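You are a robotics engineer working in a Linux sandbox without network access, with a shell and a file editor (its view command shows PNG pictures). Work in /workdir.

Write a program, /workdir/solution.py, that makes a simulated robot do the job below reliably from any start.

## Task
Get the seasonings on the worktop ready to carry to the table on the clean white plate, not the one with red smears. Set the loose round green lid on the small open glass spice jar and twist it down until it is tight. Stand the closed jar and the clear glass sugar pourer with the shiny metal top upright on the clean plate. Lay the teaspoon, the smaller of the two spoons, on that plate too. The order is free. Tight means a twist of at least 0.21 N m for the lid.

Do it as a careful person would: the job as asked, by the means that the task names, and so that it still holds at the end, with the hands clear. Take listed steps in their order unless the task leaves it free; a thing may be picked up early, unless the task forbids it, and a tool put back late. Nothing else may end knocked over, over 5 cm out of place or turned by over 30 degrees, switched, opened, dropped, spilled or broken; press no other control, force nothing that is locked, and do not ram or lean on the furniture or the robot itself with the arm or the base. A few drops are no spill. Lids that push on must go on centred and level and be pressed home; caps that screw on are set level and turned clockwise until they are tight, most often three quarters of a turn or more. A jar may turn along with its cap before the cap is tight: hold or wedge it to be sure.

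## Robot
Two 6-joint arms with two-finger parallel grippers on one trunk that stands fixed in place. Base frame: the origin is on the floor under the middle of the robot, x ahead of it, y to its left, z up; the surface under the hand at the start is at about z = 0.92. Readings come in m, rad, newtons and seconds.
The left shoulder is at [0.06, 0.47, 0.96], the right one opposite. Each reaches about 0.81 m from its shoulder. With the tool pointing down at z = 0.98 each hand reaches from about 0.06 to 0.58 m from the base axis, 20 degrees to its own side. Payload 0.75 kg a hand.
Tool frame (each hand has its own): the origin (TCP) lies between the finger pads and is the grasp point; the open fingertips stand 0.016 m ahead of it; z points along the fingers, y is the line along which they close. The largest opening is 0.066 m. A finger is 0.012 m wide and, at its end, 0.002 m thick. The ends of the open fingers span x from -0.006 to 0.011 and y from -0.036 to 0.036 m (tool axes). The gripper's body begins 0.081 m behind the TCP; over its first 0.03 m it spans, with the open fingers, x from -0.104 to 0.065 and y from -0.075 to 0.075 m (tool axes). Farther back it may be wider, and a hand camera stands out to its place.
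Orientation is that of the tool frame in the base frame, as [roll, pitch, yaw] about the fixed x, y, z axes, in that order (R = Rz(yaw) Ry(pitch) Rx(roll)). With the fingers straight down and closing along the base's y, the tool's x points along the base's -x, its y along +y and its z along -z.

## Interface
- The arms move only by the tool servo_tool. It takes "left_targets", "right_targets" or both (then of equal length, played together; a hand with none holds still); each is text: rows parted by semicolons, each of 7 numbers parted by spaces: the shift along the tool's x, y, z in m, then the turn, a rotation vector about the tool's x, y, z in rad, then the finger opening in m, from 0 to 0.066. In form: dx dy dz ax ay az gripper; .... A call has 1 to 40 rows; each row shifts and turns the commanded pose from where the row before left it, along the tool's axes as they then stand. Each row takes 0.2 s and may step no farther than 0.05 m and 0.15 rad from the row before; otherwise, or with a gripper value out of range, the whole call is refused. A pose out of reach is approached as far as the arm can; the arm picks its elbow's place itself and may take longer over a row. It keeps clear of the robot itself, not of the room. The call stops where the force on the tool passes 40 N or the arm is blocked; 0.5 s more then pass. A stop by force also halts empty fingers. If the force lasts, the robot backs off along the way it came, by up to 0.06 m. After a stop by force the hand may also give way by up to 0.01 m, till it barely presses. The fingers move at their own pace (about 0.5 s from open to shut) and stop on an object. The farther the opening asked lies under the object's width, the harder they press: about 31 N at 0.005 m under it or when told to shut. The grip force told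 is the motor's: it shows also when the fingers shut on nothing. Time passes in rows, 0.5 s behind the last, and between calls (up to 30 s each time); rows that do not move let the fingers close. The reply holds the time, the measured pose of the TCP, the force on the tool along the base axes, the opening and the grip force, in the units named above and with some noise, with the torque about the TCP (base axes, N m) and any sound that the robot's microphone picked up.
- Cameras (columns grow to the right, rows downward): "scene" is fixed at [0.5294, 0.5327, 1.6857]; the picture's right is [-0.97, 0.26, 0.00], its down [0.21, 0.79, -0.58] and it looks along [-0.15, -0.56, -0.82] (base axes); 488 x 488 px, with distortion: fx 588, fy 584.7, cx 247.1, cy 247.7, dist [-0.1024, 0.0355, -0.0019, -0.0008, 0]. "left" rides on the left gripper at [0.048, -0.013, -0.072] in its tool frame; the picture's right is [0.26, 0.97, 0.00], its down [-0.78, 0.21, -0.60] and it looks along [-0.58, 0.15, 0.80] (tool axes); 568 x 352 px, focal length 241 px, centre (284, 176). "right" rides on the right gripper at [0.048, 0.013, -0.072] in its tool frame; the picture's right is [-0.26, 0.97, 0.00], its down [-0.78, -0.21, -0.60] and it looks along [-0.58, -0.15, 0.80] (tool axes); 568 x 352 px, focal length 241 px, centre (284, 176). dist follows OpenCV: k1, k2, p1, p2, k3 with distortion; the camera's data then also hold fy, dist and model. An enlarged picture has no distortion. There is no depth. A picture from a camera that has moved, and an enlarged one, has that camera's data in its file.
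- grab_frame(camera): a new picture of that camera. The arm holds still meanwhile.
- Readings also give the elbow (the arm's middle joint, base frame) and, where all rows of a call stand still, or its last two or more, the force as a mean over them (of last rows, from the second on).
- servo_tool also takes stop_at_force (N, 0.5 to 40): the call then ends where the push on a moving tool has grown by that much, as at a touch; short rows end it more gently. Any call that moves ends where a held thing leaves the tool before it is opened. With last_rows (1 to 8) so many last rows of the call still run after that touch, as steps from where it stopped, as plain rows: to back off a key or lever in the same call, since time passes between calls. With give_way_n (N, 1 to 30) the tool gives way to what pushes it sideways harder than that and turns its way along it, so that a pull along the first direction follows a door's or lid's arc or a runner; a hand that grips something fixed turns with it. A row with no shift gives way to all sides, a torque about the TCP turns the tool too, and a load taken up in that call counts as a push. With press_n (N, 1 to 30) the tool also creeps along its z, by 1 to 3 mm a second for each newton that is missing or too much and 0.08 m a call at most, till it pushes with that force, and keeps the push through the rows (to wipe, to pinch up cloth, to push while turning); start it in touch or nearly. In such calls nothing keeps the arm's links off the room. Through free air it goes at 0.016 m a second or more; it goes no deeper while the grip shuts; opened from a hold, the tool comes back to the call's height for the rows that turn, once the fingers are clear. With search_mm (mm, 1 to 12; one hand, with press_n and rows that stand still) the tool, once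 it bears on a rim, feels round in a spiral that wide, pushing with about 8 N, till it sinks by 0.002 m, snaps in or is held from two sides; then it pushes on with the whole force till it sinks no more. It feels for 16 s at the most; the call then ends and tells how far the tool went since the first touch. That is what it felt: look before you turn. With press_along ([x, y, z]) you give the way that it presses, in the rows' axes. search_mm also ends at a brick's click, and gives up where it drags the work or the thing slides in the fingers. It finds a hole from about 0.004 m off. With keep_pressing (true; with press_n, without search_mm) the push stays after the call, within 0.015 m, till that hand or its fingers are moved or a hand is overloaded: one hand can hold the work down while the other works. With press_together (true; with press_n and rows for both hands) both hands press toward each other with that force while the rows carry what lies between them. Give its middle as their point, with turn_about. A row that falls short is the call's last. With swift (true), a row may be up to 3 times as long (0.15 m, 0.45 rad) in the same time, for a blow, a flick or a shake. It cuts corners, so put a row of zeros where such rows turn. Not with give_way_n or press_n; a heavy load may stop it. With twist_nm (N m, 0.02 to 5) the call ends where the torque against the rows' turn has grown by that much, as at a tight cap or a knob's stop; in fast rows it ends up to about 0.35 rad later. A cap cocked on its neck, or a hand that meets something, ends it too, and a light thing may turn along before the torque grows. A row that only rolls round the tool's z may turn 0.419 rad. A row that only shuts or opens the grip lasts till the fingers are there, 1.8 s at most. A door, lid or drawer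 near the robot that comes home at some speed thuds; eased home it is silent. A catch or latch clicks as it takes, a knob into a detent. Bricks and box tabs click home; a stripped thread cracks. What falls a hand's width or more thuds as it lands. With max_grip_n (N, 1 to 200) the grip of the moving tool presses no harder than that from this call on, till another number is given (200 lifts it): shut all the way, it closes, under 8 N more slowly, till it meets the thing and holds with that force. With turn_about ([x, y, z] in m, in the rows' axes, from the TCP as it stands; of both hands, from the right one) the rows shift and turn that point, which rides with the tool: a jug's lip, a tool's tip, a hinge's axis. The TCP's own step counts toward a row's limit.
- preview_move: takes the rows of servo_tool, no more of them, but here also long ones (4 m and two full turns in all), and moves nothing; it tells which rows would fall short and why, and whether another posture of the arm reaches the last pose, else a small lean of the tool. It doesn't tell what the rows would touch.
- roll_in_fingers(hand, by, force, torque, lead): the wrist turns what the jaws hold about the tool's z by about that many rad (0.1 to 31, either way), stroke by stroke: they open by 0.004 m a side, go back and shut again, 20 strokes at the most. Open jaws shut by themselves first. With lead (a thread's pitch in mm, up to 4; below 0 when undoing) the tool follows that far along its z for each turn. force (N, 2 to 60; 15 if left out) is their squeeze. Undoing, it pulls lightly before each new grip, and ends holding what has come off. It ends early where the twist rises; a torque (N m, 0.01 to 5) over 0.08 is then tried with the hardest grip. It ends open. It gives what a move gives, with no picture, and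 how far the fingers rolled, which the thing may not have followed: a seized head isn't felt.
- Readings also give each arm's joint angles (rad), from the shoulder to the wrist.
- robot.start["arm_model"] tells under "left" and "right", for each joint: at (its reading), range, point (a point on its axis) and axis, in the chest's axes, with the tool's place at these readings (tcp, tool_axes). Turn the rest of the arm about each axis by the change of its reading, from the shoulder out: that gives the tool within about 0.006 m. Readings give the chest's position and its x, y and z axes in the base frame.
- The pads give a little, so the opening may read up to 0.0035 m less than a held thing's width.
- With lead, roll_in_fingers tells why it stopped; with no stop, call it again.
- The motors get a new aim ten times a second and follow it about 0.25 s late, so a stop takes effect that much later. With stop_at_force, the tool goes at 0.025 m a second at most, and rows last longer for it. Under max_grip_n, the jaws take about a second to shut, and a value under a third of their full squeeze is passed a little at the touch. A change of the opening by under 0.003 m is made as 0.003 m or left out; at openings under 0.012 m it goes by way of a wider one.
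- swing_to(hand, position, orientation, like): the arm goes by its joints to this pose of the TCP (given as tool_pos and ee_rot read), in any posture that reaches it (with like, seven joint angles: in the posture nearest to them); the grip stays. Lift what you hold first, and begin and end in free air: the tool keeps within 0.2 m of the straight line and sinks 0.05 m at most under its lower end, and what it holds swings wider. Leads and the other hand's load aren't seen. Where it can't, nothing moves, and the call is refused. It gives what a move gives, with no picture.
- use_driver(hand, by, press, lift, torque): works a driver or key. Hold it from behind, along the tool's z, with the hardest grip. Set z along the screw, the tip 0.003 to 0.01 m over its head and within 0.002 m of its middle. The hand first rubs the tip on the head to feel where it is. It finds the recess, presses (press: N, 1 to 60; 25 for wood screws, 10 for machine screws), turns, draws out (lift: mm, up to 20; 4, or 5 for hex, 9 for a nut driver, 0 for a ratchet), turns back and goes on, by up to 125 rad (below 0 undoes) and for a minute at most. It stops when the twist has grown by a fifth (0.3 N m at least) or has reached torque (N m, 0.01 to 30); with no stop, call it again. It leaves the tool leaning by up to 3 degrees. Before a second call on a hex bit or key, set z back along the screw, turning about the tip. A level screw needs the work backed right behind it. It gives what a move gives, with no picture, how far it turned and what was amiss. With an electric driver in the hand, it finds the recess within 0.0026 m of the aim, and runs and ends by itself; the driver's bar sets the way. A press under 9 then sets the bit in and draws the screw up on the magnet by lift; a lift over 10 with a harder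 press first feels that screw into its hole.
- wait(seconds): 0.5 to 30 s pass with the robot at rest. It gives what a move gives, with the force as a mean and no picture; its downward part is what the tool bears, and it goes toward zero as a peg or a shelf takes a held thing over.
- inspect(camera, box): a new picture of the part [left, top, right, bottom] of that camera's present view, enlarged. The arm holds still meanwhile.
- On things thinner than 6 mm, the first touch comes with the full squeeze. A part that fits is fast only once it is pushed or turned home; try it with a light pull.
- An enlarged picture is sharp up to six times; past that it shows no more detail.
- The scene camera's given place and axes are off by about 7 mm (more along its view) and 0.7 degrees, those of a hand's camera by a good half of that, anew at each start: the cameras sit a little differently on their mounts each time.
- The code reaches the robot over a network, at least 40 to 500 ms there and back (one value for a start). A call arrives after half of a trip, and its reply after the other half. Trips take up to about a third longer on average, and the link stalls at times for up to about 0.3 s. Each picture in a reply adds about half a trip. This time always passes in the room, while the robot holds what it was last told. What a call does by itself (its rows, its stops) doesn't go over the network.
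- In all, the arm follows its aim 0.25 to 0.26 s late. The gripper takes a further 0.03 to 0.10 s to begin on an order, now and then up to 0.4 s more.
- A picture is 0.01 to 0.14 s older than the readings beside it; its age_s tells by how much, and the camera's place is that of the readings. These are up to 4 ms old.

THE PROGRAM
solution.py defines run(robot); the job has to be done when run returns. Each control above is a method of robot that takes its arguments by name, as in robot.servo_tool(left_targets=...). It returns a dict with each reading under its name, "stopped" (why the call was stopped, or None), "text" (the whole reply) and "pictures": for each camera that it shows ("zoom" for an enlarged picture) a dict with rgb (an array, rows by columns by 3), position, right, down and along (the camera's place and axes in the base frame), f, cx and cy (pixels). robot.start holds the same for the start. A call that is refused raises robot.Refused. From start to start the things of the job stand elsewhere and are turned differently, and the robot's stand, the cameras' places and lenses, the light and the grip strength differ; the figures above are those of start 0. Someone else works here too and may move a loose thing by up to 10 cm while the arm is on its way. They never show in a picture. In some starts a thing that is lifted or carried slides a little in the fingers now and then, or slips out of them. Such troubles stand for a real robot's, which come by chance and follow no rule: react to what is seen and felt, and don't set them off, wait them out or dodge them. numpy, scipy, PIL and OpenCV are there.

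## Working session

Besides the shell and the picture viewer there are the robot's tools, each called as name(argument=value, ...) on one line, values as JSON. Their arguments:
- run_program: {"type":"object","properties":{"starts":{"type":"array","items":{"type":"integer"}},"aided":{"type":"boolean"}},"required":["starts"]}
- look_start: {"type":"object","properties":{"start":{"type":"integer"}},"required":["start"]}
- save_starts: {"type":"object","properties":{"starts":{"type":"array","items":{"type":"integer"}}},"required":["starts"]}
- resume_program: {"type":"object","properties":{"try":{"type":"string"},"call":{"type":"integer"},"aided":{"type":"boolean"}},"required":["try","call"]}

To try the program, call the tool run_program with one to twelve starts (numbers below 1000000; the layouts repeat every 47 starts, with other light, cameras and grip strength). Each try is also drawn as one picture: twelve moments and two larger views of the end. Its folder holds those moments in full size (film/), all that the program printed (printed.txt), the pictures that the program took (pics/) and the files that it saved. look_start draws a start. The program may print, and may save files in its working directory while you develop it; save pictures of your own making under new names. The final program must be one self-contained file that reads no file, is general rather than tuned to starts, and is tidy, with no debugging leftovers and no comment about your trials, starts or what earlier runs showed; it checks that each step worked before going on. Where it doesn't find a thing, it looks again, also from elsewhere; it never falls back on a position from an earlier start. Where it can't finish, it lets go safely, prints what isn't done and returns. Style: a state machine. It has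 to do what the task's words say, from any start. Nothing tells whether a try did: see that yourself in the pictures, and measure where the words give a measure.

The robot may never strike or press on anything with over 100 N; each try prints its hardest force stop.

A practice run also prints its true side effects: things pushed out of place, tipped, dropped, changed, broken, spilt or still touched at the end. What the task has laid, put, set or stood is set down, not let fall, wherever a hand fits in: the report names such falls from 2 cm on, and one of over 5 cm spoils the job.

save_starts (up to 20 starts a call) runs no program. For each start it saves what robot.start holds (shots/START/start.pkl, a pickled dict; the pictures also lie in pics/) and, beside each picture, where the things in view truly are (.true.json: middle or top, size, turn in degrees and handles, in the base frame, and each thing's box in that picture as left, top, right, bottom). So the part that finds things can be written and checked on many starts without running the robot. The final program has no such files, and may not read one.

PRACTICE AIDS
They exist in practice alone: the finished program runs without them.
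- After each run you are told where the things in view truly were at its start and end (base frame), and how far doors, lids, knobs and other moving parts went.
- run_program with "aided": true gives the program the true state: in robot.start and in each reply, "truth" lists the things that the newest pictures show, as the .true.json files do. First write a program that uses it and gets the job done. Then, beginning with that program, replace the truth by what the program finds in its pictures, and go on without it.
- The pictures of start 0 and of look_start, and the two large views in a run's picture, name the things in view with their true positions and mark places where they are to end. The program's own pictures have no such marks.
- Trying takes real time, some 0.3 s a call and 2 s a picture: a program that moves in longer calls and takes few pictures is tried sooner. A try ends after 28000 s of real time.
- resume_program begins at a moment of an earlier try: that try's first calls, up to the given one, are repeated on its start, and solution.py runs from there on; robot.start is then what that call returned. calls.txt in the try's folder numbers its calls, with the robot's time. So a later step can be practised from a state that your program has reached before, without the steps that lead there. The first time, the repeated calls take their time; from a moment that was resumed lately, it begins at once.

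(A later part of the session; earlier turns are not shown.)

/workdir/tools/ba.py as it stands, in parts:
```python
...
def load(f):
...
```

```bash
cd /workdir && sed -n 330,569p src/f_job.py
```

```text
            raise Trouble("the lid isn't where it should be")
        return seen_at, floor

    def undone(self):
        """The parts of the job that are still to do, in their order, by the state that does each."""
        parts = {"lay_spoon": ("the teaspoon on the plate", self.scene.on_plate("spoon")),
                 "ready_jar": ("the lid tight on the jar", self.scene.capped and self.tight),
                 "stand_jar": ("the jar on the plate", self.scene.on_plate("jar")),
                 "stand_pourer": ("the sugar pourer on the plate", self.scene.on_plate("pourer"))}
        return {state: words for state, (words, done) in parts.items() if not done}

    def survey(self):
        """Calibrates arms and cameras, finds the things and charts the clutter."""
        self.park(*self.arms)
        views = self.look_round()
        calibrated = calibrate(views, self.arms)
        # From far off and low down the grain doesn't show: such a scene camera can't be calibrated, and is left out.
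        if calibrated and sum(view.matches for view in views if view.owner is self.camera) < 50:
            self.camera.trusted, views = False, [view for view in views if view.owner is not self.camera]
        self.scene.places = {}
        for name in THINGS:
            score, place = self.search(name, views, np.array([0.45, 0, 0]), 1.0)
            self.trace("found", thing=name, score=score, place=place)
            if score > SURE[name]:
                self.scene.places[name] = place
        self.scene.chart(views)
        self.trace("surveyed", ok=calibrated)
        return "choose" if calibrated and len(self.scene.places) == len(THINGS) else "survey"

    def choose(self):
        if self.doubts:
            return "look_again"
        return next(iter(self.undone()), "check")

    def look_again(self):
        """Finds the things whose places are in doubt, from the parked hands or else from all stations."""
        scene, all_round = self.scene, None
        self.park(*self.arms)
        for name in [name for name in THINGS if name in self.doubts]:
            old, hint = self.doubts[name], scene.places[name]
            views = self.watch(hint, 0.15)
            score, place = self.search(name, views, hint, 0.13)
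            self.trace("again", thing=name, score=score, shift=(place - hint) * 1000, place=place)
            if score < SURE[name] + 0.06:
                all_round = all_round or self.look_round()
                score, place = max((score, place), self.search(name, all_round + views, hint, STRAY.get(name, 1.0)),
                                   key=lambda fit: fit[0])
                self.trace("again", thing=name, score=score, shift=(place - hint) * 1000, place=place)
            if score < SURE[name]:
                print(f"The {name} can't be found, or it doesn't stand upright.")
                del scene.places[name]
                return "finish"
            scene.places[name] = place
            del self.doubts[name]
            if old is not hint:
                self.false_alarms[name] += np.linalg.norm((place - old)[:2]) < 0.005
        return "choose"

    def lay_spoon(self):
        self.bring("spoon", lambda: plate_goals(self.scene, "spoon"))
        return "choose"

    def ready_jar(self):
        """Brings jar and lid to places where both hands can work on them."""
        scene = self.scene
        here = work_cost(scene, *self.arms, scene.places["jar"])
        if here > min([cost for _, cost in work_spots(scene, *self.arms)], default=0) + (3.0 if scene.capped else 1.0):
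            self.bring("jar", lambda: work_spots(scene, *self.arms))
        elif not scene.capped and (here > 6 or not Planner(scene, "lid").picks([self.right], [(CAP_HOLD, TOO_COSTLY - 6)])):
            self.bring("lid", lambda: lid_spots(scene, self.right))
        else:
            return "steady_jar"
        return "choose"

    def steady_jar(self):
        """The left hand takes hold of the jar where it stands."""
        self.park(self.right)
        place = self.scene.places["jar"]
        if not self.approach(self.left, steady_cost(self.scene, self.left, place)[1]):
            return "choose"
        self.take("jar", self.left, STEADY_HOLD, np.r_[place[:2], self.left.azimuth(place)])
        self.scene.places["jar"] = place = (self.left.tool @ np.linalg.inv(STEADY_HOLD))[:3, 3] * [1, 1, 0]
        if not self.scene.capped:
            return "take_lid"
        self.travel(self.right, self.cap_pose(place, 0.15))
        self.right.grip = OPENINGS["lid"]
        return "twist_lid"

    def take_lid(self):
        planner, arm, jar = Planner(self.scene, "lid"), self.right, self.scene.places["jar"]
        planner.others = np.r_[planner.others, np.insert(apply(self.left.tool, HAND_POINTS), 2, 0.005, 1)]
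        picks = planner.picks([arm], [(CAP_HOLD, 0.0)])
        if not picks or work_cost(self.scene, self.left, arm, jar) > TOO_COSTLY:
            raise Trouble("the lid can't be taken where it lies now")
        tool = self.scene.frame("lid", picks[0][3]) @ CAP_HOLD
        if not self.approach(arm, tool, skip="jar"):
            return "recover"
        over = self.cap_pose(jar, 0.118)
        high = shifted(tool, (over[2, 3] - tool[2, 3]) * UP)
        while arm.solve(high, 0.04) is None and arm.reach(high[:3, 3]) > 0.4:
            high = shifted(high, -0.01 * heading(arm.azimuth(high[:3, 3])))
        self.lid_move = Move(0.0, "lid", arm, CAP_HOLD, picks[0][3], jar, [shifted(tool, LIFT * UP), high, over])
        self.pick_up(self.lid_move)
        self.go(arm, self.lid_move.way, 0.014)
        self.seat_offsets = iter(SEAT_OFFSETS)
        return "seat_lid"

    def seat_lid(self):
        """Centres the lid over the jar and presses it down round the neck."""
        arm, offset = self.right, next(self.seat_offsets, None)
        if offset is None:
            raise Trouble("the lid doesn't go over the jar's neck")
        jar = self.scene.places["jar"] + offset * self.left.tool[:3, 2] * [1, 1, 0]
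        self.go(arm, [self.cap_pose(jar, 0.11)], 0.006)
        self.check_hold("lid", arm)
        lid, views = (arm.tool @ np.linalg.inv(CAP_HOLD))[:3, 3], self.look_at_neck()
        place, floor = self.see_lid(views, lid * [1, 1, 0], lid[2] - TABLE + np.arange(-0.006, 0.004, 0.001))
        jar = find_neck(jar, views[0])
        aim = shifted(arm.tool, np.r_[(jar - place)[:2], 0.104 - floor])
        self.go(arm, [aim], 0.004)
        arm.settle(aim, 0.0009)
        self.trace("over", thing="lid", miss=difference(arm.tool, aim))
        sank = arm.seek()
        self.trace("sought", thing="lid", miss=difference(arm.tool, aim), sank=sank)
        self.check_hold("lid", arm)
        depth = max(sank, aim[2, 3] - arm.tool[2, 3] - 0.005)
        seated = depth > SEATED
        arm.anchor()
        if seated:
            self.scene.places["jar"], self.scene.capped = jar, True
            arm.grip, arm.load, self.held, self.turned = OPENINGS["lid"], 0.0, None, 0.0
        for _ in range(4):
            self.go(arm, [shifted(arm.tool, 0.025 * UP)], 0.005)
            arm.anchor()
            if not arm.adrift:
                break
        if TIPPED < depth <= SEATED:
            raise Trouble("the lid has tipped in the fingers")
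        return "twist_lid" if seated else "seat_lid"

    def grip_lid(self, turn=0.0):
        """Closes the right hand on the lid that is on the jar; tells whether the lid sits down on the neck."""
        arm, jar = self.right, self.scene.places["jar"]
        self.go(arm, [self.cap_pose(jar, LID_SEAT + 0.012, turn)], 0.015)
        place, floor = self.see_lid(self.look_at_neck(), jar, LID_HEIGHTS)
        tool = self.cap_pose(place, floor if floor > LID_HIGH else LID_SEAT, turn)
        self.go(arm, [tool], 0.005)
        arm.settle(tool, 0.001)
        arm.set_grip(0)
        self.check_hold("lid", arm)
        return floor < LID_HIGH

    def leave_lid(self):
        self.right.set_grip(OPENINGS["lid"])
        self.go(self.right, [shifted(self.right.tool, 0.016 * UP)], 0.008)

    def twist_lid(self):
        """One stroke of the wrist, clockwise, that ends early when the lid is tight."""
        arm, room, twists, firm = self.right, self.stroke()[1], [], False
        if not self.grip_lid() and self.turned < LEAST_TWIST:
            return "undo_lid"
        arm.glide([shifted(arm.tool, -0.003 * UP)], 0.003)
        while room > 0.02 and not firm:
            binding = self.torques[-1] - np.median(self.torques) > BINDING
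            step = min(0.05 if binding or not twists else 0.2, room)
            self.torques.append(arm.roll(step))
            room, self.turned = room - step, self.turned + step
            twists.append(self.torques[-1] - np.median(self.torques))
            firm = min(twists[-2:]) > VERY_TIGHT or (len(twists) > 9 and np.median(twists[-9:]) > TIGHT)
        self.trace("stroke", thing="lid", torques=[int(100 * t) for t in self.torques[-len(twists):]], turned=self.turned)
        if firm and self.turned < LEAST_TWIST:
            return "undo_lid"
        self.leave_lid()
        if not firm:
            return "twist_lid"
        self.tight = True
        self.park(arm)
        self.release(self.left, OPEN)
        self.doubts["jar"] = self.scene.places["jar"]
        return "choose"

    def undo_lid(self):
        """Turns back a lid that binds too early or rests on the rim, and lifts it off for another try."""
        arm = self.right
        while self.turned > 0:
            back = min(self.turned + 0.3, self.stroke()[1])
            self.leave_lid()
            self.grip_lid(back)
            arm.roll(-back)
            self.turned -= back - 0.2
        self.held, self.scene.capped, self.torques = self.lid_move, False, [0.08] * 3
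        self.go(arm, [shifted(arm.tool, 0.022 * UP)], 0.004)
        return "seat_lid"

    def stand_jar(self):
        self.bring("jar", lambda: plate_goals(self.scene, "jar"))
        return "choose"

    def stand_pourer(self):
        self.bring("pourer", lambda: plate_goals(self.scene, "pourer"))
        return "choose"

    def recover(self):
        """Lets go of everything, sees whether the lid is on the jar, and doubts every place."""
        scene = self.scene
        self.let_go()
        if len(scene.places) + scene.capped < len(THINGS):
            return "survey"
        if not self.tight:
            jar = scene.places["jar"]
            lid = scene.places.pop("lid", jar)
            scene.capped = fit_lid(jar, self.watch(jar, 0.1), LID_HEIGHTS)[0] > SURE["lid"]
            if not scene.capped:
                scene.places["lid"] = lid
        self.doubts = {name: self.doubts.get(name, place) for name, place in scene.places.items()}
        return "choose"

    def check(self):
        """A last look at the plate and all that is on it."""
        self.doubts = dict(self.scene.places)
        return "choose" if self.look_again() == "choose" and self.undone() else "finish"

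    def work(self, state="survey"):
        while state != "finish" and self.visits[state] < PATIENCE[state]:
            self.trace("state", state=state)
            self.visits[state] += 1
            try:
                state = getattr(self, state)()
            except Exception as trouble:
                self.trace("trouble", text=__import__("traceback").format_exc())
                print(f"In {state}: {trouble}.")
                state = "recover"
        with contextlib.suppress(Trouble, self.robot.Refused):
            self.let_go()
        for words in self.undone().values():
            print(f"Not done: {words}.")


def run(robot):
    Job(robot).work()
```

```bash
cd /workdir && cat src/e_plan.py
```

```text
# ---------------------------------------------------------------- the scene

# Round things as stacks of cylinders: radius, top.
BODIES = {"plate": [(0.1, 0.02)], "lid": [(0.0193, 0.018)], "jar": [(0.0215, 0.083), (0.0193, 0.104)],
          "pourer": [(0.034, 0.1), (0.024, 0.117), (0.0135, 0.135)]}
LOW_THINGS = ("plate", "lid", "spoon")
PLATE_PROFILE = ([0.062, 0.1, 0.101], [0.006, 0.02, 0.0])
# Clutter counts as tall, but for the shallow blue dish.
CLUTTER_TOPS = np.array([0.1, 0.036])
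LID_SEAT = 0.089


def cylinders(name, frame):
    """A thing with its foot in this pose, as upright cylinders: x, y, radius, top."""
    if name == "spoon":
        along = apply(frame, SPOON[:, :1] * [1, 0, 0])
        return np.c_[along[:, :2], SPOON[:, 1] + 0.002, along[:, 2] + SPOON[:, 2] + 0.002]
    return np.array([[*frame[:2, 3], radius, frame[2, 3] + top] for radius, top in BODIES[name]])


def skin(name, frame):
    """Points all round a thing, from its foot to its top."""
    ring = np.array([heading(a) for a in np.linspace(0, 2 * np.pi, 4 if name == "spoon" else 16, endpoint=False)])
    return np.concatenate([[x, y, z] + radius * ring for x, y, radius, top in cylinders(name, frame)
                           for z in (frame[2, 3], top)])


class Scene:
    """Where the things of the job are, and what else stands on the worktop."""

    def __init__(self):
        self.places, self.capped = {}, False
        self.edge = 0.25
        self.crowding = np.zeros(SEARCH.shape + (2,), np.float32)

    def chart(self, views):
        """Takes whatever isn't bare wood, nor a thing of the job, for clutter."""
        views = [view.without([skin(name, self.frame(name)) for name in self.places]) for view in views]
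        seen = sum(v.from_above(v.clear, SEARCH) for v in views)
        wood = sum(v.from_above(v.clear * v.colours["wood"], SEARCH) for v in views)
        rows = wood.sum(1) / (seen.sum(1) + 1)
        front = max(range(8, 50), key=lambda i: rows[i:i + 6].min() - rows[i - 3:i].min())
        self.edge = SEARCH.place([front, 0])[0]
        taken = (wood < 0.7 * seen) & (seen > 1.5)
        taken[:front + 3] = False
        for x, y, radius, _ in self.solids():
            taken &= np.linalg.norm(SEARCH.points()[..., :2] - [x, y], axis=2) > radius + 0.015
        taken = ndimage.binary_opening(taken, np.ones((3, 3)))
        blue = sum(v.from_above(v.clear * v.colours["blue"], SEARCH, 0.022) for v in views) > 0.4 * seen + 0.5
        blue = ndimage.binary_closing(ndimage.binary_opening(blue, np.ones((2, 2))), np.ones((13, 13)))
        shallow = ndimage.distance_transform_edt(~blue) < 4.5
        tall = ndimage.binary_opening(taken & ~shallow, np.ones((3, 3)))
        for k, cells in enumerate((tall, taken)):
            self.crowding[..., k] = np.maximum(0.2 - SEARCH.step * (ndimage.distance_transform_edt(~cells) - 1), 0)

    def looks(self, name):
        return "closed jar" if name == "jar" and self.capped else name

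    def off_plate_centre(self, place):
        return np.linalg.norm(place[..., :2] - self.places["plate"][:2], axis=-1)

    def on_plate(self, name):
        """Whether the spoon lies within the plate's rim, or a round thing stands on its flat middle."""
        if name not in self.places or "plate" not in self.places:
            return False
        parts = cylinders(name, self.frame(name))
        limit = 0.102 if name == "spoon" else PLATE_PROFILE[0][0] + 0.55 * parts[0, 2]
        return (self.off_plate_centre(parts) + parts[:, 2]).max() < limit

    def shift(self, name, place):
        """Notes a thing's new place; the plate takes along what is on it."""
        if name == "plate":
            for other in list(filter(self.on_plate, self.places)):
                self.places[other] = self.places[other] + place - self.places["plate"]
        self.places[name] = place

    def rest(self, name, places):
        """How high over the worktop a thing's foot rests at each place, and the turn by which the plate makes it lean."""
        if name == "plate" or "plate" not in self.places or self.off_plate_centre(places).min() > 0.17:
            return np.zeros(len(places)), np.zeros((len(places), 3))
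        if name == "spoon":
            turns, along, arch, weight_at = places[:, 2], SPOON[:, 0], SPOON_ARCH, 0.015
        else:
            turns = np.arctan2(*(places - self.places["plate"]).T[1::-1])
            along, arch, weight_at = BODIES[name][0][0] * np.linspace(-1, 1, 21), 0.0, 0.0
        ways = np.c_[np.cos(turns), np.sin(turns), 0 * turns]
        ground = np.interp(self.off_plate_centre(places[:, None] + along[:, None] * ways[:, None]), *PLATE_PROFILE) - arch
        slopes = np.linspace(-0.5, 0.5, 51)
        floors = (ground[:, None] - np.outer(slopes, along)).max(2)
        lowest = (floors + weight_at * slopes + 1e-4 * slopes ** 2).argmin(1)
        return floors[np.arange(len(places)), lowest], np.arctan(slopes[lowest])[:, None] * np.cross(ways, UP)

    def frame(self, name, place=None):
        place = self.places[name] if place is None else place
        (floor,), (lean,) = self.rest(name, place[None])
        return pose([place[0], place[1], TABLE + floor], rot(lean) @ rot_z(place[2]))

    def match(self, name, places, views, gap):
        return match(self.looks(name), places, views, gap, *self.rest(name, places))

    def solids(self, skip=()):
        return np.concatenate([cylinders(name, self.frame(name)) for name in self.places if name not in skip]
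                              + [[[0, 0, 0, 0]]])

    def gap(self, points, solids):
        """The least distance from points to these cylinders or to the clutter."""
        points = points.reshape(-1, 3)
        points = points[points[:, 2] < TABLE + 0.2]
        if not len(points):
            return 0.1
        side = np.c_[np.hypot(points[:, :1] - solids[:, 0], points[:, 1:2] - solids[:, 1]) - solids[:, 2],
                     0.2 - sample(self.crowding, SEARCH.cells(points)[:, ::-1])]
        over = points[:, 2:] - np.r_[solids[:, 3], TABLE + CLUTTER_TOPS]
        return np.hypot(np.maximum(side, 0), np.maximum(over, 0)).min()


# ---------------------------------------------------------------- planning

def box_points(spans):
    axes = [np.linspace(low, high, int((high - low) / 0.022) + 2) for low, high in spans]
    return np.array(list(itertools.product(*axes)))


HAND_POINTS = np.concatenate([box_points(box) for box in HAND_BOXES])


def finger_points(opening):
    return np.array([[x, side * (opening / 2 + y), 0.016 - back] for back in np.linspace(0, 0.08, 8) for side in (-1, 1)
                     for x in (-0.001 - 0.16 * back, 0.01 + 0.33 * back) for y in (0, 0.002 + 0.42 * back)])


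def hold(point, pad, pitch, tilt=0.0, turn=0.0):
    """The tool's pose, in a thing's own axes, that brings a point between the pads to a point of the thing."""
    axes = rot([tilt, 0, 0]) @ tool_axes(turn, pitch)
    return pose(np.array(point) - axes @ pad, axes)


# The ways to hold each thing, with a cost for the less safe ones.
HOLDS = {
    "spoon": [(hold([-0.003, 0, 0.0105 + 0.03 * tilt ** 2], [0.0045, 0, 0.009], pitch, tilt, turn), pitch + 60 * tilt ** 2)
              for pitch in (0, 0.25, 0.5, 0.7) for tilt in (0, -0.15, 0.15, -0.3, 0.3) for turn in (0, np.pi)],
    "lid": [(hold([0, 0, 0.011], [0.0045, 0, 0.007], pitch), pitch) for pitch in (0, 0.25, 0.5, 0.65)],
    "jar": [(hold([0, 0, height], [0.0045, 0, 0.004], pitch), abs(pitch - 0.75))
            for height, pitch in ((0.07, 0.25), (0.064, 0.5), (0.06, 0.75), (0.06, 0.9), (0.06, 1.05), (0.064, 1.25))],
    "pourer": [(hold([0, 0, 0.1245 + min(0.012 / np.cos(pitch), 0.0075 / np.sin(pitch))], [0.0045, 0, 0.004], pitch),
                abs(pitch - 0.8)) for pitch in (0.5, 0.65, 0.8, 0.95, 1.1, 1.25, 1.4)],
}
CAP_HOLD = hold([0, 0, 0.005], [0, 0, 0.016], 0.0)
STEADY_HOLD = hold([0, 0, 0.068], [0.0045, 0, 0.006], 1.5)
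OPENINGS = {"spoon": 0.026, "lid": 0.054, "jar": OPEN, "pourer": 0.056}
LIFT = 0.016
TOO_COSTLY = 25.0
RELAY_REACH = {"spoon": 0.56, "jar": 0.66, "pourer": 0.66}


def risk(gap):
    return np.exp((0.01 - gap) / 0.005) if gap > 0.002 else np.inf


def strain(arm, tool):
    """A cost for poses near the end of an arm's reach or with its forearm rolled far."""
    q = arm.solve(tool, 0.02)
    return np.inf if q is None else 0.25 * q[3] ** 2 + 0.02 * q[5] ** 2 + np.exp((0.74 - q[2]) / 0.1)


def above(arm, tool):
    """A pose over this one, and nearer to the shoulder if need be, with all of the hand higher than the things."""
    lowest = apply(tool, np.r_[HAND_POINTS, finger_points(OPEN)])[:, 2].min()
    for back in np.arange(0, 0.25, 0.02):
        high = shifted(tool, max(TABLE + 0.17 - lowest, 0) * UP - back * heading(arm.azimuth(tool[:3, 3])))
        if arm.solve(high, 0.04) is not None:
            return high
    return None


def stand_off(tool):
    """The pose from which the hand has its last look at a thing, and to which it first withdraws."""
    return shifted(tool, 0.015 * UP - 0.045 * tool[:3, 2])


def between(a, b, count):
    step = difference(b, a)
    return [pose(a[:3, 3] + s * step[:3], rot(s * step[3:]) @ a[:3, :3]) for s in np.linspace(0, 1, count)]


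class Move:
    """A plan to carry a thing: the arm, its hold, the two places, and the tool's poses on the way."""

    def __init__(self, cost, name=None, arm=None, grasp=None, start=None, goal=None, way=None):
        self.cost, self.name, self.arm, self.grasp = cost, name, arm, grasp
        self.start, self.goal, self.way = start, goal, way


class Planner:
    """Picks grasps and ways that keep a hand, and what it carries, clear of all else."""

    def __init__(self, scene, name):
        self.scene, self.name = scene, name
        self.others, self.tall = scene.solids([name]), scene.solids((name,) + LOW_THINGS)
        self.low = scene.solids([name, "jar", "pourer"])
        self.loose = scene.solids([name, "plate"])
        self.fingers = finger_points(OPENINGS[name])

    def hand_gap(self, tools, on_plate=False):
        body = np.array([apply(tool, HAND_POINTS) for tool in tools])
        fingers = np.array([apply(tool, self.fingers) for tool in tools])
        return min(self.scene.gap(body, self.others), body[..., 2].min() - TABLE + 0.005,
                   self.scene.gap(fingers, self.loose if on_plate else self.others))

    def reach_cost(self, arm, place, grasp, bound=np.inf):
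        """The cost of bringing the open hand down to a thing at a place, or up from it."""
        frame = self.scene.frame(self.name, place)
        tool = frame @ grasp
        cost = max(strain(arm, tool), strain(arm, shifted(tool, LIFT * UP)))
        if cost < bound:
            near = stand_off(tool)
            high = above(arm, near)
            if high is None or arm.solve(near) is None:
                return np.inf
            tools = between(tool, near, 4)[:-1] + between(near, high, 5)
            cost += risk(self.hand_gap(tools, frame[2, 3] > TABLE))
        return cost

    def turned(self, arm, place, grasp):
        """A place with each turn that is worth trying: round things can be taken from any side."""
        if self.name == "spoon":
            return [place]
        wide = 2.0 if grasp[2, 2] < -0.99 else 1.0
        return [np.r_[place[:2], arm.azimuth(place) + turn] for turn in wide * np.linspace(-1, 1, 9)]

    def best_reaches(self, arm, goals, grasp, count):
        """The cheapest few of (cost, place) for reaching the goals with a grasp."""
        best = []
        for place, extra in sorted(goals, key=lambda goal: goal[1]):
            bound = best[-1][0] if len(best) == count else TOO_COSTLY
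            if extra > bound:
                break
            options = [(extra + self.reach_cost(arm, p, grasp, bound - extra), p) for p in self.turned(arm, place, grasp)]
            best = sorted(best + [min(options, key=lambda o: o[0])], key=lambda o: o[0])[:count]
        return [option for option in best if option[0] < TOO_COSTLY]

    def carry(self, arm, start, goal, grasp, bend):
        """A low way, bent sideways by `bend`, for carrying the thing: its cost and the tool's poses."""
        line = goal[:2] - start[:2]
        length = np.linalg.norm(line) + 1e-6
        lean = np.arctan2(-grasp[1, 0], -grasp[0, 0])
        turns = [wrap(p[2] + lean - arm.azimuth(p)) for p in (start, goal)]
        shares = np.linspace(0, 1, int(max(length / 0.015, abs(turns[1] - turns[0]) / 0.2)) + 2)
        route = (start[:2] + np.outer(shares, line)
                 + np.outer(bend * np.sin(np.pi * shares), [-line[1], line[0]]) / length)
        frames = [pose([*xy, TABLE], rot_z(arm.azimuth(xy) + turn - lean))
                  for xy, turn in zip(route, np.interp(shares, [0, 1], turns))]
        skins = np.array([skin(self.name, frame) for frame in frames])
        over = np.hypot(skins[..., :1] - self.low[:, 0], skins[..., 1:2] - self.low[:, 1]).min(1) < self.low[:, 2] + 0.012
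        ground = np.where(over, self.low[:, 3] - TABLE, 0).max(1)
        heights = LIFT + (ground - 0.6 * np.linalg.norm(route[:, None] - route, axis=2)).max(1)
        heights = np.maximum(heights, 0.03 * (self.name in LOW_THINGS))
        way = [shifted(frame, height * UP) @ grasp for frame, height in zip(frames, heights)]
        cost = max(strain(arm, tool) for tool in way) + length + 4 * abs(bend)
        cost += 30 * max(self.scene.edge + 0.03 - route[:, 0].min(), 0)
        if cost < np.inf:
            cost += risk(min(self.hand_gap(way), self.scene.gap(skins + heights[:, None, None] * UP, self.tall)))
        return cost, way

    def deliver(self, arm, start, grasp, ends, cost=0.0, bound=TOO_COSTLY):
        """The best move of a thing that is held at `start` to one of the ends (cost, place)."""
        best = Move(bound)
        for put_cost, goal in ends:
            for bend in (0, 0.03, -0.03, 0.06, -0.06, 0.1, -0.1, 0.15, -0.15):
                if cost + put_cost + 4 * abs(bend) < best.cost:
                    carry_cost, way = self.carry(arm, start, goal, grasp, bend)
                    if cost + put_cost + carry_cost < best.cost:
                        best = Move(cost + put_cost + carry_cost, self.name, arm, grasp, start, goal, way)
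        return best

    def picks(self, arms, holds):
        """All that can take the thing where it is, as (cost, arm, number of the hold, place), the cheapest first."""
        picks = [(extra + self.reach_cost(arm, place, grasp), arm, k, place)
                 for arm in arms for k, (grasp, extra) in enumerate(holds)
                 for place in self.turned(arm, self.scene.places[self.name], grasp)]
        return sorted((pick for pick in picks if pick[0] < TOO_COSTLY), key=lambda pick: pick[0])

    def move(self, arms, goals, bound=TOO_COSTLY):
        """The best move of the thing to one of the goals (place, cost); its arm is None if there is none."""
        best, ends, holds = Move(bound), {}, HOLDS[self.name]
        least = min([extra for _, extra in goals], default=np.inf)
        for cost, arm, k, place in self.picks(arms, holds)[:30]:
            if cost + least < best.cost:
                if (arm, k) not in ends:
                    ends[arm, k] = self.best_reaches(arm, goals, holds[k][0], 3)
                move = self.deliver(arm, place, holds[k][0], ends[arm, k], cost, best.cost)
                best = move if move.arm else best
        return best


def plate_goals(scene, name):
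    """Places on the plate for a thing, with costs, that leave room for those still to come."""
    centre = scene.places["plate"] * [1, 1, 0]
    if name == "spoon":
        # Its bowl points to the jar's side, as the jar is the slimmer neighbour.
        return [(centre + 0.047 * heading(np.pi + side) + (side + turn) * UP, abs(side - 0.2) + 0.6 * (turn < 0))
                for side in np.linspace(-0.8, 1.0, 10) for turn in (np.pi / 2, -np.pi / 2)]
    spots = {}
    for thing in ("jar", "pourer"):
        radius = BODIES[thing][0][0]
        places = np.array([centre + (reach - radius) * heading(a) for reach in (0.05, 0.055, 0.06, 0.065)
                           for a in np.linspace(0, 2 * np.pi, 24, endpoint=False)])
        solids = scene.solids(["plate", "jar", "pourer"] if name == "jar" else ["plate", "pourer"])
        gaps = (np.linalg.norm(places[:, None, :2] - solids[:, :2], axis=2) - solids[:, 2]).min(1) - radius
        slope = np.maximum(scene.off_plate_centre(places) + radius + 0.007 - PLATE_PROFILE[0][0], 0) / radius
        spots[thing] = places, np.array([risk(gap + 0.002) for gap in gaps]) + 6 * slope ** 2
    places, costs = spots[name]
    if name == "jar":
        others, other_costs = spots["pourer"]
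        gaps = np.linalg.norm(places[:, None] - others, axis=2) - BODIES["jar"][0][0] - BODIES["pourer"][0][0]
        other_costs = other_costs + 25 * np.linalg.norm(others[:, :2] - scene.places["pourer"][:2], axis=1)
        costs = costs + (np.vectorize(risk, otypes=[float])(gaps) + other_costs - other_costs.min()).min(1)
    return [(place, cost) for place, cost in zip(places, costs) if cost < costs.min() + 2]


def free_spots(scene, name):
    """Places on the bare worktop for a thing, with a cost for near neighbours and for the worktop's edge."""
    spots, solids = [], scene.solids([name])
    turns = np.arange(12) * np.pi / 6 if name == "spoon" else [0.0]
    for x, y, turn in itertools.product(scene.edge + np.arange(0.05, 0.28, 0.025), np.arange(-0.35, 0.16, 0.025), turns):
        parts = cylinders(name, pose([x, y, TABLE], rot_z(turn)))
        gap = scene.gap(np.insert(parts[:, :2], 2, TABLE, 1), solids) - parts[:, 2].max()
        if gap > 0.015 and parts[:, 0].min() > scene.edge + 0.005:
            spots.append((np.array([x, y, turn]), 0.02 / gap + 0.04 / (x - scene.edge)))
    return spots


def steady_cost(scene, left, place):
    """The cost of the left hand's level hold on the jar at a place, and the tool's pose for it."""
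    tool = scene.frame("jar", np.r_[place[:2], left.azimuth(place)]) @ STEADY_HOLD
    if strain(left, tool) == np.inf:
        return np.inf, tool
    near = stand_off(tool)
    tools = between(tool, near, 3) + between(near, shifted(near, 0.15 * UP), 6)
    points = np.array([apply(t, np.r_[HAND_POINTS, finger_points(OPEN)]) for t in tools])
    return strain(left, tool) + risk(scene.gap(points, scene.solids(["jar"]))), tool


def work_cost(scene, left, right, place):
    """How well a place suits the jar while the left hand steadies it and the right one screws the lid on."""
    top = pose([place[0], place[1], TABLE + LID_SEAT], rot_z(right.azimuth(place))) @ CAP_HOLD
    cost = strain(right, shifted(top, 0.03 * UP))
    if cost < np.inf:
        solids = scene.solids(["jar"])
        sweep = np.array([apply(top @ pose(axes=rot_z(a)), finger_points(OPEN)) for a in np.linspace(0, np.pi, 7)])
        cost += risk(scene.gap(sweep, solids) - 0.005) + steady_cost(scene, left, place)[0]
        if "lid" in scene.places:
            to_lid = (scene.places["lid"] - place) * [1, 1, 0]
            cost += risk(np.linalg.norm(to_lid) - 0.07) + risk(0.03 + to_lid @ heading(left.azimuth(place)))
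        cost += strain(left, scene.frame("jar", np.r_[place[:2], left.azimuth(place)]) @ HOLDS["jar"][3][0])
    return cost + 0.04 / max(place[0] - scene.edge, 0.001)


def work_spots(scene, left, right):
    return [(place, cost + work_cost(scene, left, right, place)) for place, cost in free_spots(scene, "jar")]


def relay_spots(scene, left, name):
    """Free places from which the left hand can take a thing more easily than from where it is."""
    def effort(place):
        askew = abs(np.sin(place[2] - left.azimuth(place))) if name == "spoon" else 0.0
        return np.exp((left.reach(place) - RELAY_REACH[name]) / 0.05) * (1 + askew) + askew

    limit = min(effort(scene.places[name]) - 1, 8)
    return [(place, cost + effort(place)) for place, cost in free_spots(scene, name) if effort(place) < limit]


def spots_apart(scene, left, right, name, neighbour, least):
    """Free places for a thing at least so far from its neighbour, with a cost if they hinder the closing of the jar."""
    later, spots = copy.deepcopy(scene), []
    later.places = {other: place for other, place in scene.places.items() if other not in (name, neighbour)}
    bench = min(work_spots(later, left, right), key=lambda spot: spot[1])[0]
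    for place, cost in free_spots(scene, name):
        distance = np.linalg.norm((place - scene.places[neighbour])[:2])
        if distance > least:
            later.places[name] = place
            spot, limit = (place, 2) if name == "jar" else (bench, 10)
            hindrance = 0 if scene.capped else min(work_cost(later, left, right, spot), limit)
            spots.append((place, cost + 0.2 / distance + hindrance))
    return spots


def lid_spots(scene, right):
    """Free places to the right of the jar where the right hand can take the lid from straight above."""
    return [(place, cost + 5 * abs(right.reach(place) - 0.42)) for place, cost in free_spots(scene, "lid")
            if right.reach(place) < 0.52 and place[1] < min(scene.places["jar"][1] - 0.1, -0.2)]
```

```bash
cd /workdir && cat tools/build.py && sed -n 1,40p tools/tr.py && python3 tools/build.py dev && wc -l solution.py
```

```text
import sys,glob,re
s=''.join(open(f).read() for f in sorted(glob.glob('/workdir/src/*.py')))
if len(sys.argv)>1:
    s+=open('/workdir/exp/rec.py').read()+''.join(open(f'/workdir/exp/{a}.py').read() for a in sys.argv[1:])+'\nrun = recorded(run)\n'
else:
    s=re.sub(r'(?m)^ *self\.trace\(.*\n','',s).replace('    def trace(self, *a, **k):\n        pass\n\n','').rstrip()+'\n'
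    assert 'trace' not in s and 'truth' not in s
compile(s,'solution.py','exec'); open('/workdir/solution.py','w').write(s); print(len(s.split('\n')),'lines')
"""prints the trace of a run"""
import pickle,sys,numpy as np,re
np.set_printoptions(suppress=True,linewidth=200,precision=1)
NAMES={'lid':'lid','jar':'spice jar','pourer':'sugar pourer','spoon':'teaspoon','plate':'side plate'}
def short(t): return ' | '.join(l for l in t.split('\n') if not re.match(r'(left|right)_(tool_pos|ee_rot|joint|elbow|gripper|torque|contact)|chest|clock|stops so far|head pan|(left|right)_mean force|(left|right) joints allow',l))
def show(d,verbose=False,lo=0,hi=9999):
    L=pickle.load(open(d+'/log.pkl','rb')); n=0; clock=0; rv=[]; F=[]; off=np.zeros(2)
    for name,k,r in L[1:]:
        if name!='mark':
            n+=1; clock=r.get('clock',clock)
            if lo<=n<=hi and 'text' in r and name not in('grab_frame','inspect') and short(r['text']).strip(): print(n,name,'>>',short(r['text'])[:420])
            continue
        w=k['name']
        if not lo<=n<=hi: continue
        if w=='review':
            if k['seen']>.5 and (verbose or k['score']<0.35): rv.append('%s %.2f/%.1f'%(k['thing'][:3],k['score'],k['seen']))
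            continue
        if rv and w!='found': print('     rv:',', '.join(rv)); rv=[]
        if w=='found':
            t=k['truth'].get(NAMES[k['thing']]); e=(k['place'][:2]-t['centre'][:2])*1e3 if t else np.zeros(2); F.append(e); rv.append('%s %.2f %s'%(k['thing'][:3],k['score'],e.round(0))); off=np.median(F,0); continue
        o=[]
        for a,v in k.items():
            if a in('name','snap','truth','tools','text','places','place'): continue
            if a=='miss': v=np.r_[v[:3]*1e3,np.degrees(v[3:])]
            if a=='grasp' and v is not None: v='p%.2f'%np.arccos(-v[2,2])
            if a=='goal' and v is not None: v=str((v*[1e3,1e3,57.3]).round(0))
            if a=='width': v=round(v*1e3,1)
            if isinstance(v,float): v=round(v,3)
            o.append(str(v) if a in('thing','state','arm','grasp') else f'{a}={v}')
        t=k['truth'].get(NAMES.get(k.get('thing')))
        if t and 'place' in k: o.append('err=%s'%((k['place'][:2]-t['centre'][:2])*1e3-off).round(1))
        if t and w in('lid','placed','sought','again'): o.append('z%.0f tilt %s'%(t['centre'][2]*1e3-920,t['tilt']))
        elif t and verbose: o.append('T%s tilt %s'%(t['centre'],t['tilt']))
        if not(w=='state' and k['state']=='choose' and not verbose): print(n,'%.0fs'%clock,w,' '.join(o))
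    if rv: print('     rv:',', '.join(rv))
if __name__=='__main__':
    a=sys.argv[1:]; v='-v' in a; a=[x for x in a if x!='-v']
    show(a[0],v,*map(int,a[1:]))
1768 lines
1767 solution.py
```

run_program(starts=[46,5027], aided=true)

```text
start 46: the program ran to its end; ended at 519 s after 327 calls; force stops 8, the hardest at 40 N; side effects: none; picture: runs/039_start46/film.png
truly, at the start (base frame, m): teaspoon middle [0.317, -0.032, 0.927], turned -8.0 degrees; side plate middle [0.371, 0.137, 0.93], turned -4.0 degrees; spice jar middle [0.451, -0.09, 0.97], turned -66.0 degrees; sugar pourer middle [0.644, -0.014, 0.987], turned 71.0 degrees; lid middle [0.43, -0.25, 0.929], turned -90.0 degrees; coffee tin lid middle [0.605, -0.145, 0.988], turned -90.0 degrees; dishwasher tablet middle [0.547, -0.242, 0.931], turned -86.0 degrees; ground coffee tin middle [0.605, -0.145, 0.955], turned -90.0 degrees; dishwasher tablet middle [0.546, -0.283, 0.931], turned -96.0 degrees; tumbler middle [0.555, 0.295, 0.966], turned -90.0 degrees; mug middle [0.598, 0.175, 0.967], turned 155.0 degrees; tablet dish middle [0.565, -0.28, 0.934], turned -90.0 degrees; dishwasher tablet middle [0.585, -0.26, 0.931], turned -82.0 degrees; dishwasher tablet middle [0.582, -0.312, 0.931], turned -102.0 degrees
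truly, at the end (base frame, m): teaspoon middle [0.325, 0.131, 0.938], turned 89.0 degrees; side plate middle [0.371, 0.137, 0.93], turned -4.0 degrees; spice jar middle [0.381, 0.176, 0.976], turned -49.0 degrees; sugar pourer middle [0.374, 0.108, 0.994], turned 109.0 degrees; lid middle [0.381, 0.176, 1.021], turned 64.0 degrees; spoon middle [0.35, 0.55, 0.929], turned -90.0 degrees
truly, parts that move: kitchen scale tare button slides from 0 (shut) to 2 (open) mm: -0 at the start, -0 to -0 on the way, -0 at the end; kettle lid turns from 0 (shut) to 82 (open) degrees: -0 at the start, -0 to -0 on the way, -0 at the end; kettle switch turns from 0 (shut) to 14 (open) degrees: 0 at the start, 0 to 0 on the way, 0 at the end; top drawer slides from 0 (shut) to 585 (open) mm: 0 at the start, 0 to 0 on the way, 0 at the end; left hot plate heat dial turns from 210 (shut) to 0 (open) degrees: 210 at the start, 210 to 210 on the way, 210 at the end; second drawer slides from 0 (shut) to 585 (open) mm: 0 at the start, 0 to 0 on the way, 0 at the end; store cupboard drawer slides from 0 (shut) to 585 (open) mm: 0 at the start, 0 to 0 on the way, 0 at the end
In stand_pourer: the left arm was stopped: None.

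start 5027: the program ran to its end; ended at 450 s after 274 calls; force stops 0; side effects: none; picture: runs/039_start5027/film.png
truly, at the start (base frame, m): teaspoon middle [0.386, -0.023, 0.927], turned -119.0 degrees; side plate middle [0.4, 0.218, 0.93], turned 106.0 degrees; spice jar middle [0.503, -0.233, 0.97], turned 168.0 degrees; sugar pourer middle [0.631, -0.003, 0.987], turned -66.0 degrees; lid middle [0.48, -0.3, 0.929], turned -90.0 degrees; tumbler middle [0.605, 0.245, 0.966], turned -90.0 degrees; coffee tin lid middle [0.655, -0.195, 0.988], turned -90.0 degrees; dishwasher tablet middle [0.597, -0.292, 0.931], turned -86.0 degrees; spoon middle [0.4, 0.5, 0.929], turned -90.0 degrees; ground coffee tin middle [0.655, -0.195, 0.955], turned -90.0 degrees; mug middle [0.648, 0.125, 0.967], turned 155.0 degrees; dishwasher tablet middle [0.596, -0.333, 0.931], turned -96.0 degrees
truly, at the end (base frame, m): teaspoon middle [0.355, 0.211, 0.937], turned 101.0 degrees; side plate middle [0.4, 0.218, 0.93], turned 106.0 degrees; spice jar middle [0.401, 0.254, 0.976], turned -153.0 degrees; sugar pourer middle [0.409, 0.189, 0.994], turned -47.0 degrees; lid middle [0.401, 0.254, 1.021], turned -4.0 degrees; spoon middle [0.4, 0.5, 0.929], turned -90.0 degrees
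truly, parts that move: kitchen scale tare button slides from 0 (shut) to 2 (open) mm: -0 at the start, -0 to -0 on the way, -0 at the end; top drawer slides from 0 (shut) to 585 (open) mm: 0 at the start, 0 to 0 on the way, 0 at the end; kettle switch turns from 0 (shut) to 14 (open) degrees: 0 at the start, 0 to 0 on the way, 0 at the end; left hot plate heat dial turns from 210 (shut) to 0 (open) degrees: 210 at the start, 210 to 210 on the way, 210 at the end; kettle lid turns from 0 (shut) to 82 (open) degrees: -0 at the start, -0 to -0 on the way, -0 at the end
```

```bash
cd /workdir && cp final_v1.py solution.py && python3 tools/tr.py runs/039_start46 | tail -50 | cut -c1-330
```

```text
200 355s plan jar cost=2.667 left goal=[387. 174. -42.] p1.05
211 372s at grasp jar miss=[ 1.5 -0.1 -0.3 -0.4 -0.3  0.2] err=[-0.4 -0.6]
212 374s shut jar width=41.5 miss=[ 1.2 -0.2 -0.7 -0.3 -0.4 -0. ]
216 378s slide jar slide=0.0 best=0.433 none=0.433
220 381s slide jar slide=0.0 best=0.373 none=0.373
224 386s slide jar slide=0.0 best=0.403 none=0.403
224 386s carried jar width=40.9 miss=[ 0.3 -0.8 -2.1  0.1 -0.1 -0.1]
230 392s down jar width=40.9 miss=[ 0.2 -0.3  0.5 -0.6 -0.4  0. ]
232 396s placed jar goal=[387. 174. -42.] z56 tilt 0
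232 396s state look_again
237 403s again jar score=0.746 shift=[0.1 3.4 0. ] err=[0.1 1.7] z56 tilt 0
237 403s state stand_pourer
237 403s plan pourer cost=5.0 None goal=None None
237 403s plan pourer cost=5.0 None goal=None None
237 403s plan pourer cost=14.461 left goal=[385. 106.   9.] p1.40
247 419s at grasp pourer miss=[-0.2 -0.6  0.9 -0.2 -0.  -0. ] err=[ 1.9 -1.3]
248 421s shut pourer width=23.6 miss=[ 0.5  0.4  0.4 -0.1  0.1  0. ]
249 servo_tool >> stopped in row 9 (left hand): the force on the tool passed its limit at 40 N (the readings are from after the stop); the commanded pose is now the measured one
251 servo_tool >> stopped in row 9 (left hand): the force on the tool passed its limit at 40 N (the readings are from after the stop); the commanded pose is now the measured one
253 servo_tool >> stopped in row 9 (left hand): the force on the tool passed its limit at 40 N (the readings are from after the stop); the commanded pose is now the measured one
255 servo_tool >> stopped in row 9 (left hand): the force on the tool passed its limit at 40 N (the readings are from after the stop); the commanded pose is now the measured one
257 servo_tool >> stopped in row 9 (left hand): the force on the tool passed its limit at 40 N (the readings are from after the stop); the commanded pose is now the measured one
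259 servo_tool >> stopped in row 9 (left hand): the force on the tool passed its limit at 40 N (the readings are from after the stop); the commanded pose is now the measured one
260 440s trouble 
260 440s state recover
267 449s down pourer width=22.9 miss=[-2.3 -2.   0.8 -0.1 -0.2 -0.6]
269 451s placed pourer goal=[652. -16. -25.] z67 tilt 0
273 461s state look_again
276 461s again plate score=0.723 shift=[-0.2  0.   0. ] err=[-0.2  0.1] z10 tilt 0
279 461s again jar score=0.752 shift=[0. 0. 0.] err=[0.1 1.7] z56 tilt 0
282 461s again pourer score=0.727 shift=[-2.6 -2.4  0. ] err=[ 2.3 -1.7] z67 tilt 0
285 461s again spoon score=0.755 shift=[ 0.1  0.7 12. ] err=[-0.5 -2.8] z18 tilt 4
285 461s state stand_pourer
285 461s plan pourer cost=5.0 None goal=None None
285 461s plan pourer cost=5.0 None goal=None None
285 461s plan pourer cost=13.555 left goal=[385. 106.   9.] p1.40
296 482s at grasp pourer miss=[-0.3 -0.4 -0.6 -0.   0.1 -0.1] err=[ 2.3 -1.7]
297 484s shut pourer width=23.2 miss=[ 0.  -0.  -0.9  0.2 -0.2 -0.4]
298 servo_tool >> stopped in row 9 (left hand): the force on the tool passed its limit at 40 N (the readings are from after the stop); the commanded pose is now the measured one
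300 servo_tool >> stopped in row 5 (left hand): the force on the tool passed its limit at 40 N (the readings are from after the stop); the commanded pose is now the measured one
302 496s carried pourer width=22.6 miss=[ 0.  -0.1 -4.2  0.2  0.9  0.1]
308 502s down pourer width=22.6 miss=[ 0.8  0.7  4.3  0.1 -0.4  0.1]
310 506s placed pourer goal=[385. 106.   9.] z74 tilt 0
310 506s state look_again
315 514s again pourer score=0.634 shift=[-7.   0.6  0. ] err=[-2.2 -0.2] z74 tilt 0
315 514s state check
318 514s again plate score=0.705 shift=[0. 0. 0.] err=[-0.2  0.1] z10 tilt 0
321 514s again jar score=0.683 shift=[-0.6 -3.3  0. ] err=[-0.5 -1.6] z56 tilt 0
324 514s again pourer score=0.652 shift=[ 0.  -0.2  0. ] err=[-2.2 -0.4] z74 tilt 0
327 514s again spoon score=0.755 shift=[0.4 3.3 2. ] err=[-0.1  0.5] z18 tilt 4
```

```bash
cd /workdir && cat > /tmp/p.py <<'E'
import pickle,numpy as np,sys
np.set_printoptions(suppress=True,linewidth=220,precision=3)
L=pickle.load(open(sys.argv[1]+'/log.pkl','rb')); n=0
lo,hi,side=int(sys.argv[2]),int(sys.argv[3]),sys.argv[4]
for name,k,r in L[1:]:
    if name=='mark': continue
    n+=1
    if lo<=n<=hi and side+'_tool_pos' in r:
        rows=len(k.get(side+'_targets','').split(';'))
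        print(n,name[:5],rows,'%.1f'%r['clock'],np.array(r[side+'_tool_pos']),'F',np.round(r[side+'_contact_force'],0),'q',np.delete(r[side+'_joint angles'],2),'w%.1f'%(1e3*r[side+'_gripper_width']),(r['stopped'] or '')[:18])
E
python3 /tmp/p.py runs/039_start46 238 310 left
```

```text
238 servo 27 412.0 [0.608 0.003 1.141] F [-17.  19.  -2.] q [ 0.81   0.684  0.812 -0.977  0.469  0.948] w66.0 
242 servo 6 414.7 [0.609 0.003 1.081] F [ 1. -3.  6.] q [ 0.808  0.693  1.009 -1.447  0.384  1.456] w66.0 
246 servo 10 418.4 [ 0.649 -0.016  1.054] F [-17.  19.   4.] q [ 0.782  0.939  0.637 -1.124  0.401  1.107] w56.1 
247 servo 2 419.4 [ 0.651 -0.016  1.053] F [-17.  19.   3.] q [ 0.78   0.946  0.625 -1.108  0.408  1.091] w56.1 
248 servo 2 420.7 [ 0.651 -0.015  1.052] F [-6.  4.  3.] q [ 0.778  0.944  0.625 -1.101  0.408  1.084] w23.6 
249 servo 35 423.0 [ 0.644 -0.013  1.056] F [-18.  20.  -0.] q [ 0.791  0.908  0.675 -1.112  0.431  1.101] w23.6 stopped in row 9 (
250 swing 1 423.9 [ 0.644 -0.013  1.052] F [-2.  3.  6.] q [ 0.789  0.909  0.677 -1.107  0.428  1.096] w23.6 
251 servo 35 426.2 [ 0.642 -0.014  1.055] F [-19.  20.  -1.] q [ 0.792  0.906  0.677 -1.105  0.438  1.096] w23.6 stopped in row 9 (
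252 swing 1 427.1 [ 0.642 -0.014  1.052] F [-10.  12.   4.] q [ 0.792  0.909  0.675 -1.096  0.438  1.087] w23.6 
253 servo 35 429.5 [ 0.642 -0.014  1.056] F [-18.  19.   0.] q [ 0.792  0.902  0.682 -1.114  0.429  1.107] w22.9 stopped in row 9 (
254 swing 1 430.4 [ 0.642 -0.014  1.054] F [-7.  8.  5.] q [ 0.791  0.904  0.682 -1.103  0.428  1.098] w22.9 
255 servo 35 432.7 [ 0.642 -0.014  1.056] F [-18.  20.  -0.] q [ 0.794  0.904  0.677 -1.114  0.438  1.103] w22.9 stopped in row 9 (
256 swing 1 433.6 [ 0.643 -0.013  1.053] F [-3.  4.  6.] q [ 0.792  0.908  0.679 -1.112  0.435  1.101] w22.9 
257 servo 35 436.0 [ 0.643 -0.014  1.054] F [-18.  20.   0.] q [ 0.791  0.908  0.677 -1.11   0.429  1.101] w22.9 stopped in row 9 (
258 swing 1 436.9 [ 0.643 -0.014  1.052] F [-8.  9.  6.] q [ 0.791  0.908  0.679 -1.098  0.429  1.087] w22.9 
259 servo 35 439.2 [ 0.643 -0.015  1.055] F [-19.  19.   1.] q [ 0.791  0.908  0.674 -1.101  0.424  1.093] w22.9 stopped in row 9 (
260 swing 1 440.1 [ 0.643 -0.015  1.053] F [-8. 10.  5.] q [ 0.791  0.911  0.675 -1.094  0.424  1.082] w22.9 
261 servo 3 441.4 [ 0.649 -0.016  1.067] F [-19.  22.  -1.] q [ 0.782  0.948  0.567 -0.979  0.438  0.956] w22.9 
262 servo 3 442.6 [ 0.649 -0.017  1.059] F [ 3. -2.  3.] q [ 0.78   0.944  0.6   -1.033  0.415  1.016] w22.9 
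263 servo 2 443.7 [ 0.651 -0.015  1.054] F [ 3. -5.  2.] q [ 0.778  0.944  0.613 -1.044  0.412  1.021] w22.9 
264 servo 2 444.8 [ 0.652 -0.013  1.055] F [-10.  13.   0.] q [ 0.778  0.946  0.611 -1.063  0.422  1.038] w22.9 
265 servo 2 445.9 [ 0.651 -0.014  1.057] F [-10.  12.   1.] q [ 0.78   0.948  0.6   -1.054  0.426  1.031] w22.9 
266 servo 2 446.9 [ 0.651 -0.015  1.06 ] F [-15.  19.  -0.] q [ 0.782  0.949  0.592 -1.052  0.426  1.023] w22.9 
267 servo 6 449.0 [ 0.649 -0.017  1.053] F [ 21. -23.  -8.] q [ 0.782  0.935  0.644 -1.131  0.393  1.112] w22.9 
268 servo 2 450.2 [ 0.649 -0.018  1.055] F [ 18. -21.  -7.] q [ 0.782  0.934  0.646 -1.147  0.386  1.127] w55.8 
269 servo 1 451.1 [ 0.648 -0.018  1.056] F [ 17. -21.  -8.] q [ 0.782  0.934  0.648 -1.147  0.386  1.127] w55.8 
270 servo 2 452.4 [ 0.648 -0.018  1.056] F [ 8. -5. -7.] q [ 0.782  0.934  0.646 -1.147  0.386  1.126] w66.0 
271 servo 1 453.2 [ 0.647 -0.017  1.056] F [ 20. -22.  -7.] q [ 0.782  0.92   0.67  -1.178  0.379  1.159] w66.0 
272 servo 5 454.9 [ 0.631 -0.006  1.137] F [-0.  2. -9.] q [ 0.785  0.819  0.586 -0.81   0.487  0.763] w66.0 
273 servo 28 461.2 [0.179 0.329 1.264] F [ 6. -3. 13.] q [ 0.908 -0.586  1.41  -0.038  1.899 -0.267] w66.0 
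286 servo 27 473.3 [0.606 0.001 1.142] F [-14.  15.  -1.] q [ 0.815  0.684  0.813 -0.991  0.468  0.965] w66.0 
290 servo 6 476.1 [0.607 0.001 1.081] F [ 0. -2.  5.] q [ 0.812  0.689  1.012 -1.454  0.386  1.461] w66.0 
294 servo 10 479.6 [ 0.646 -0.019  1.054] F [-16.  18.   3.] q [ 0.785  0.932  0.644 -1.117  0.396  1.103] w55.8 
295 servo 2 480.7 [ 0.649 -0.016  1.053] F [-11.  14.   4.] q [ 0.785  0.939  0.635 -1.126  0.41   1.105] w55.8 
296 servo 2 481.8 [ 0.648 -0.018  1.052] F [-1.  0.  4.] q [ 0.785  0.939  0.637 -1.119  0.403  1.101] w55.8 
297 servo 2 483.9 [ 0.648 -0.017  1.051] F [ 3. -4.  4.] q [ 0.784  0.937  0.646 -1.133  0.394  1.11 ] w23.2 
298 servo 36 486.4 [ 0.639 -0.015  1.055] F [-18.  20.  -0.] q [ 0.799  0.892  0.703 -1.147  0.433  1.141] w23.2 stopped in row 9 (
299 swing 1 487.3 [ 0.639 -0.015  1.052] F [-1.  3.  5.] q [ 0.799  0.895  0.709 -1.161  0.431  1.155] w23.2 
300 servo 30 488.9 [ 0.631 -0.011  1.055] F [-18.  19.  -0.] q [ 0.81   0.852  0.784 -1.255  0.447  1.257] w23.2 stopped in row 5 (
301 swing 1 489.7 [ 0.632 -0.011  1.052] F [ 5. -6.  7.] q [ 0.808  0.855  0.789 -1.267  0.442  1.265] w23.2 
302 servo 29 496.2 [0.382 0.107 1.093] F [  7. -18.  -4.] q [ 1.262  0.276  1.676 -1.487  1.393  1.897] w22.6 
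306 servo 5 498.8 [0.38  0.11  1.073] F [ 0. -2.  4.] q [ 1.262  0.291  1.726 -1.499  1.388  1.988] w22.6 
307 servo 2 499.8 [0.381 0.109 1.074] F [ 0. -4.  3.] q [ 1.262  0.291  1.73  -1.518  1.388  1.993] w22.6 
308 servo 6 501.7 [0.382 0.11  1.072] F [ 1. -3. 10.] q [ 1.258  0.297  1.737 -1.529  1.389  2.009] w22.6 
309 servo 2 503.8 [0.382 0.11  1.071] F [ 1.  3. -1.] q [ 1.26   0.297  1.737 -1.524  1.389  2.007] w55.5 
310 servo 8 506.1 [0.339 0.105 1.091] F [ 2.  1. -9.] q [ 1.365  0.253  1.73  -1.471  1.489  1.965] w55.5 
```

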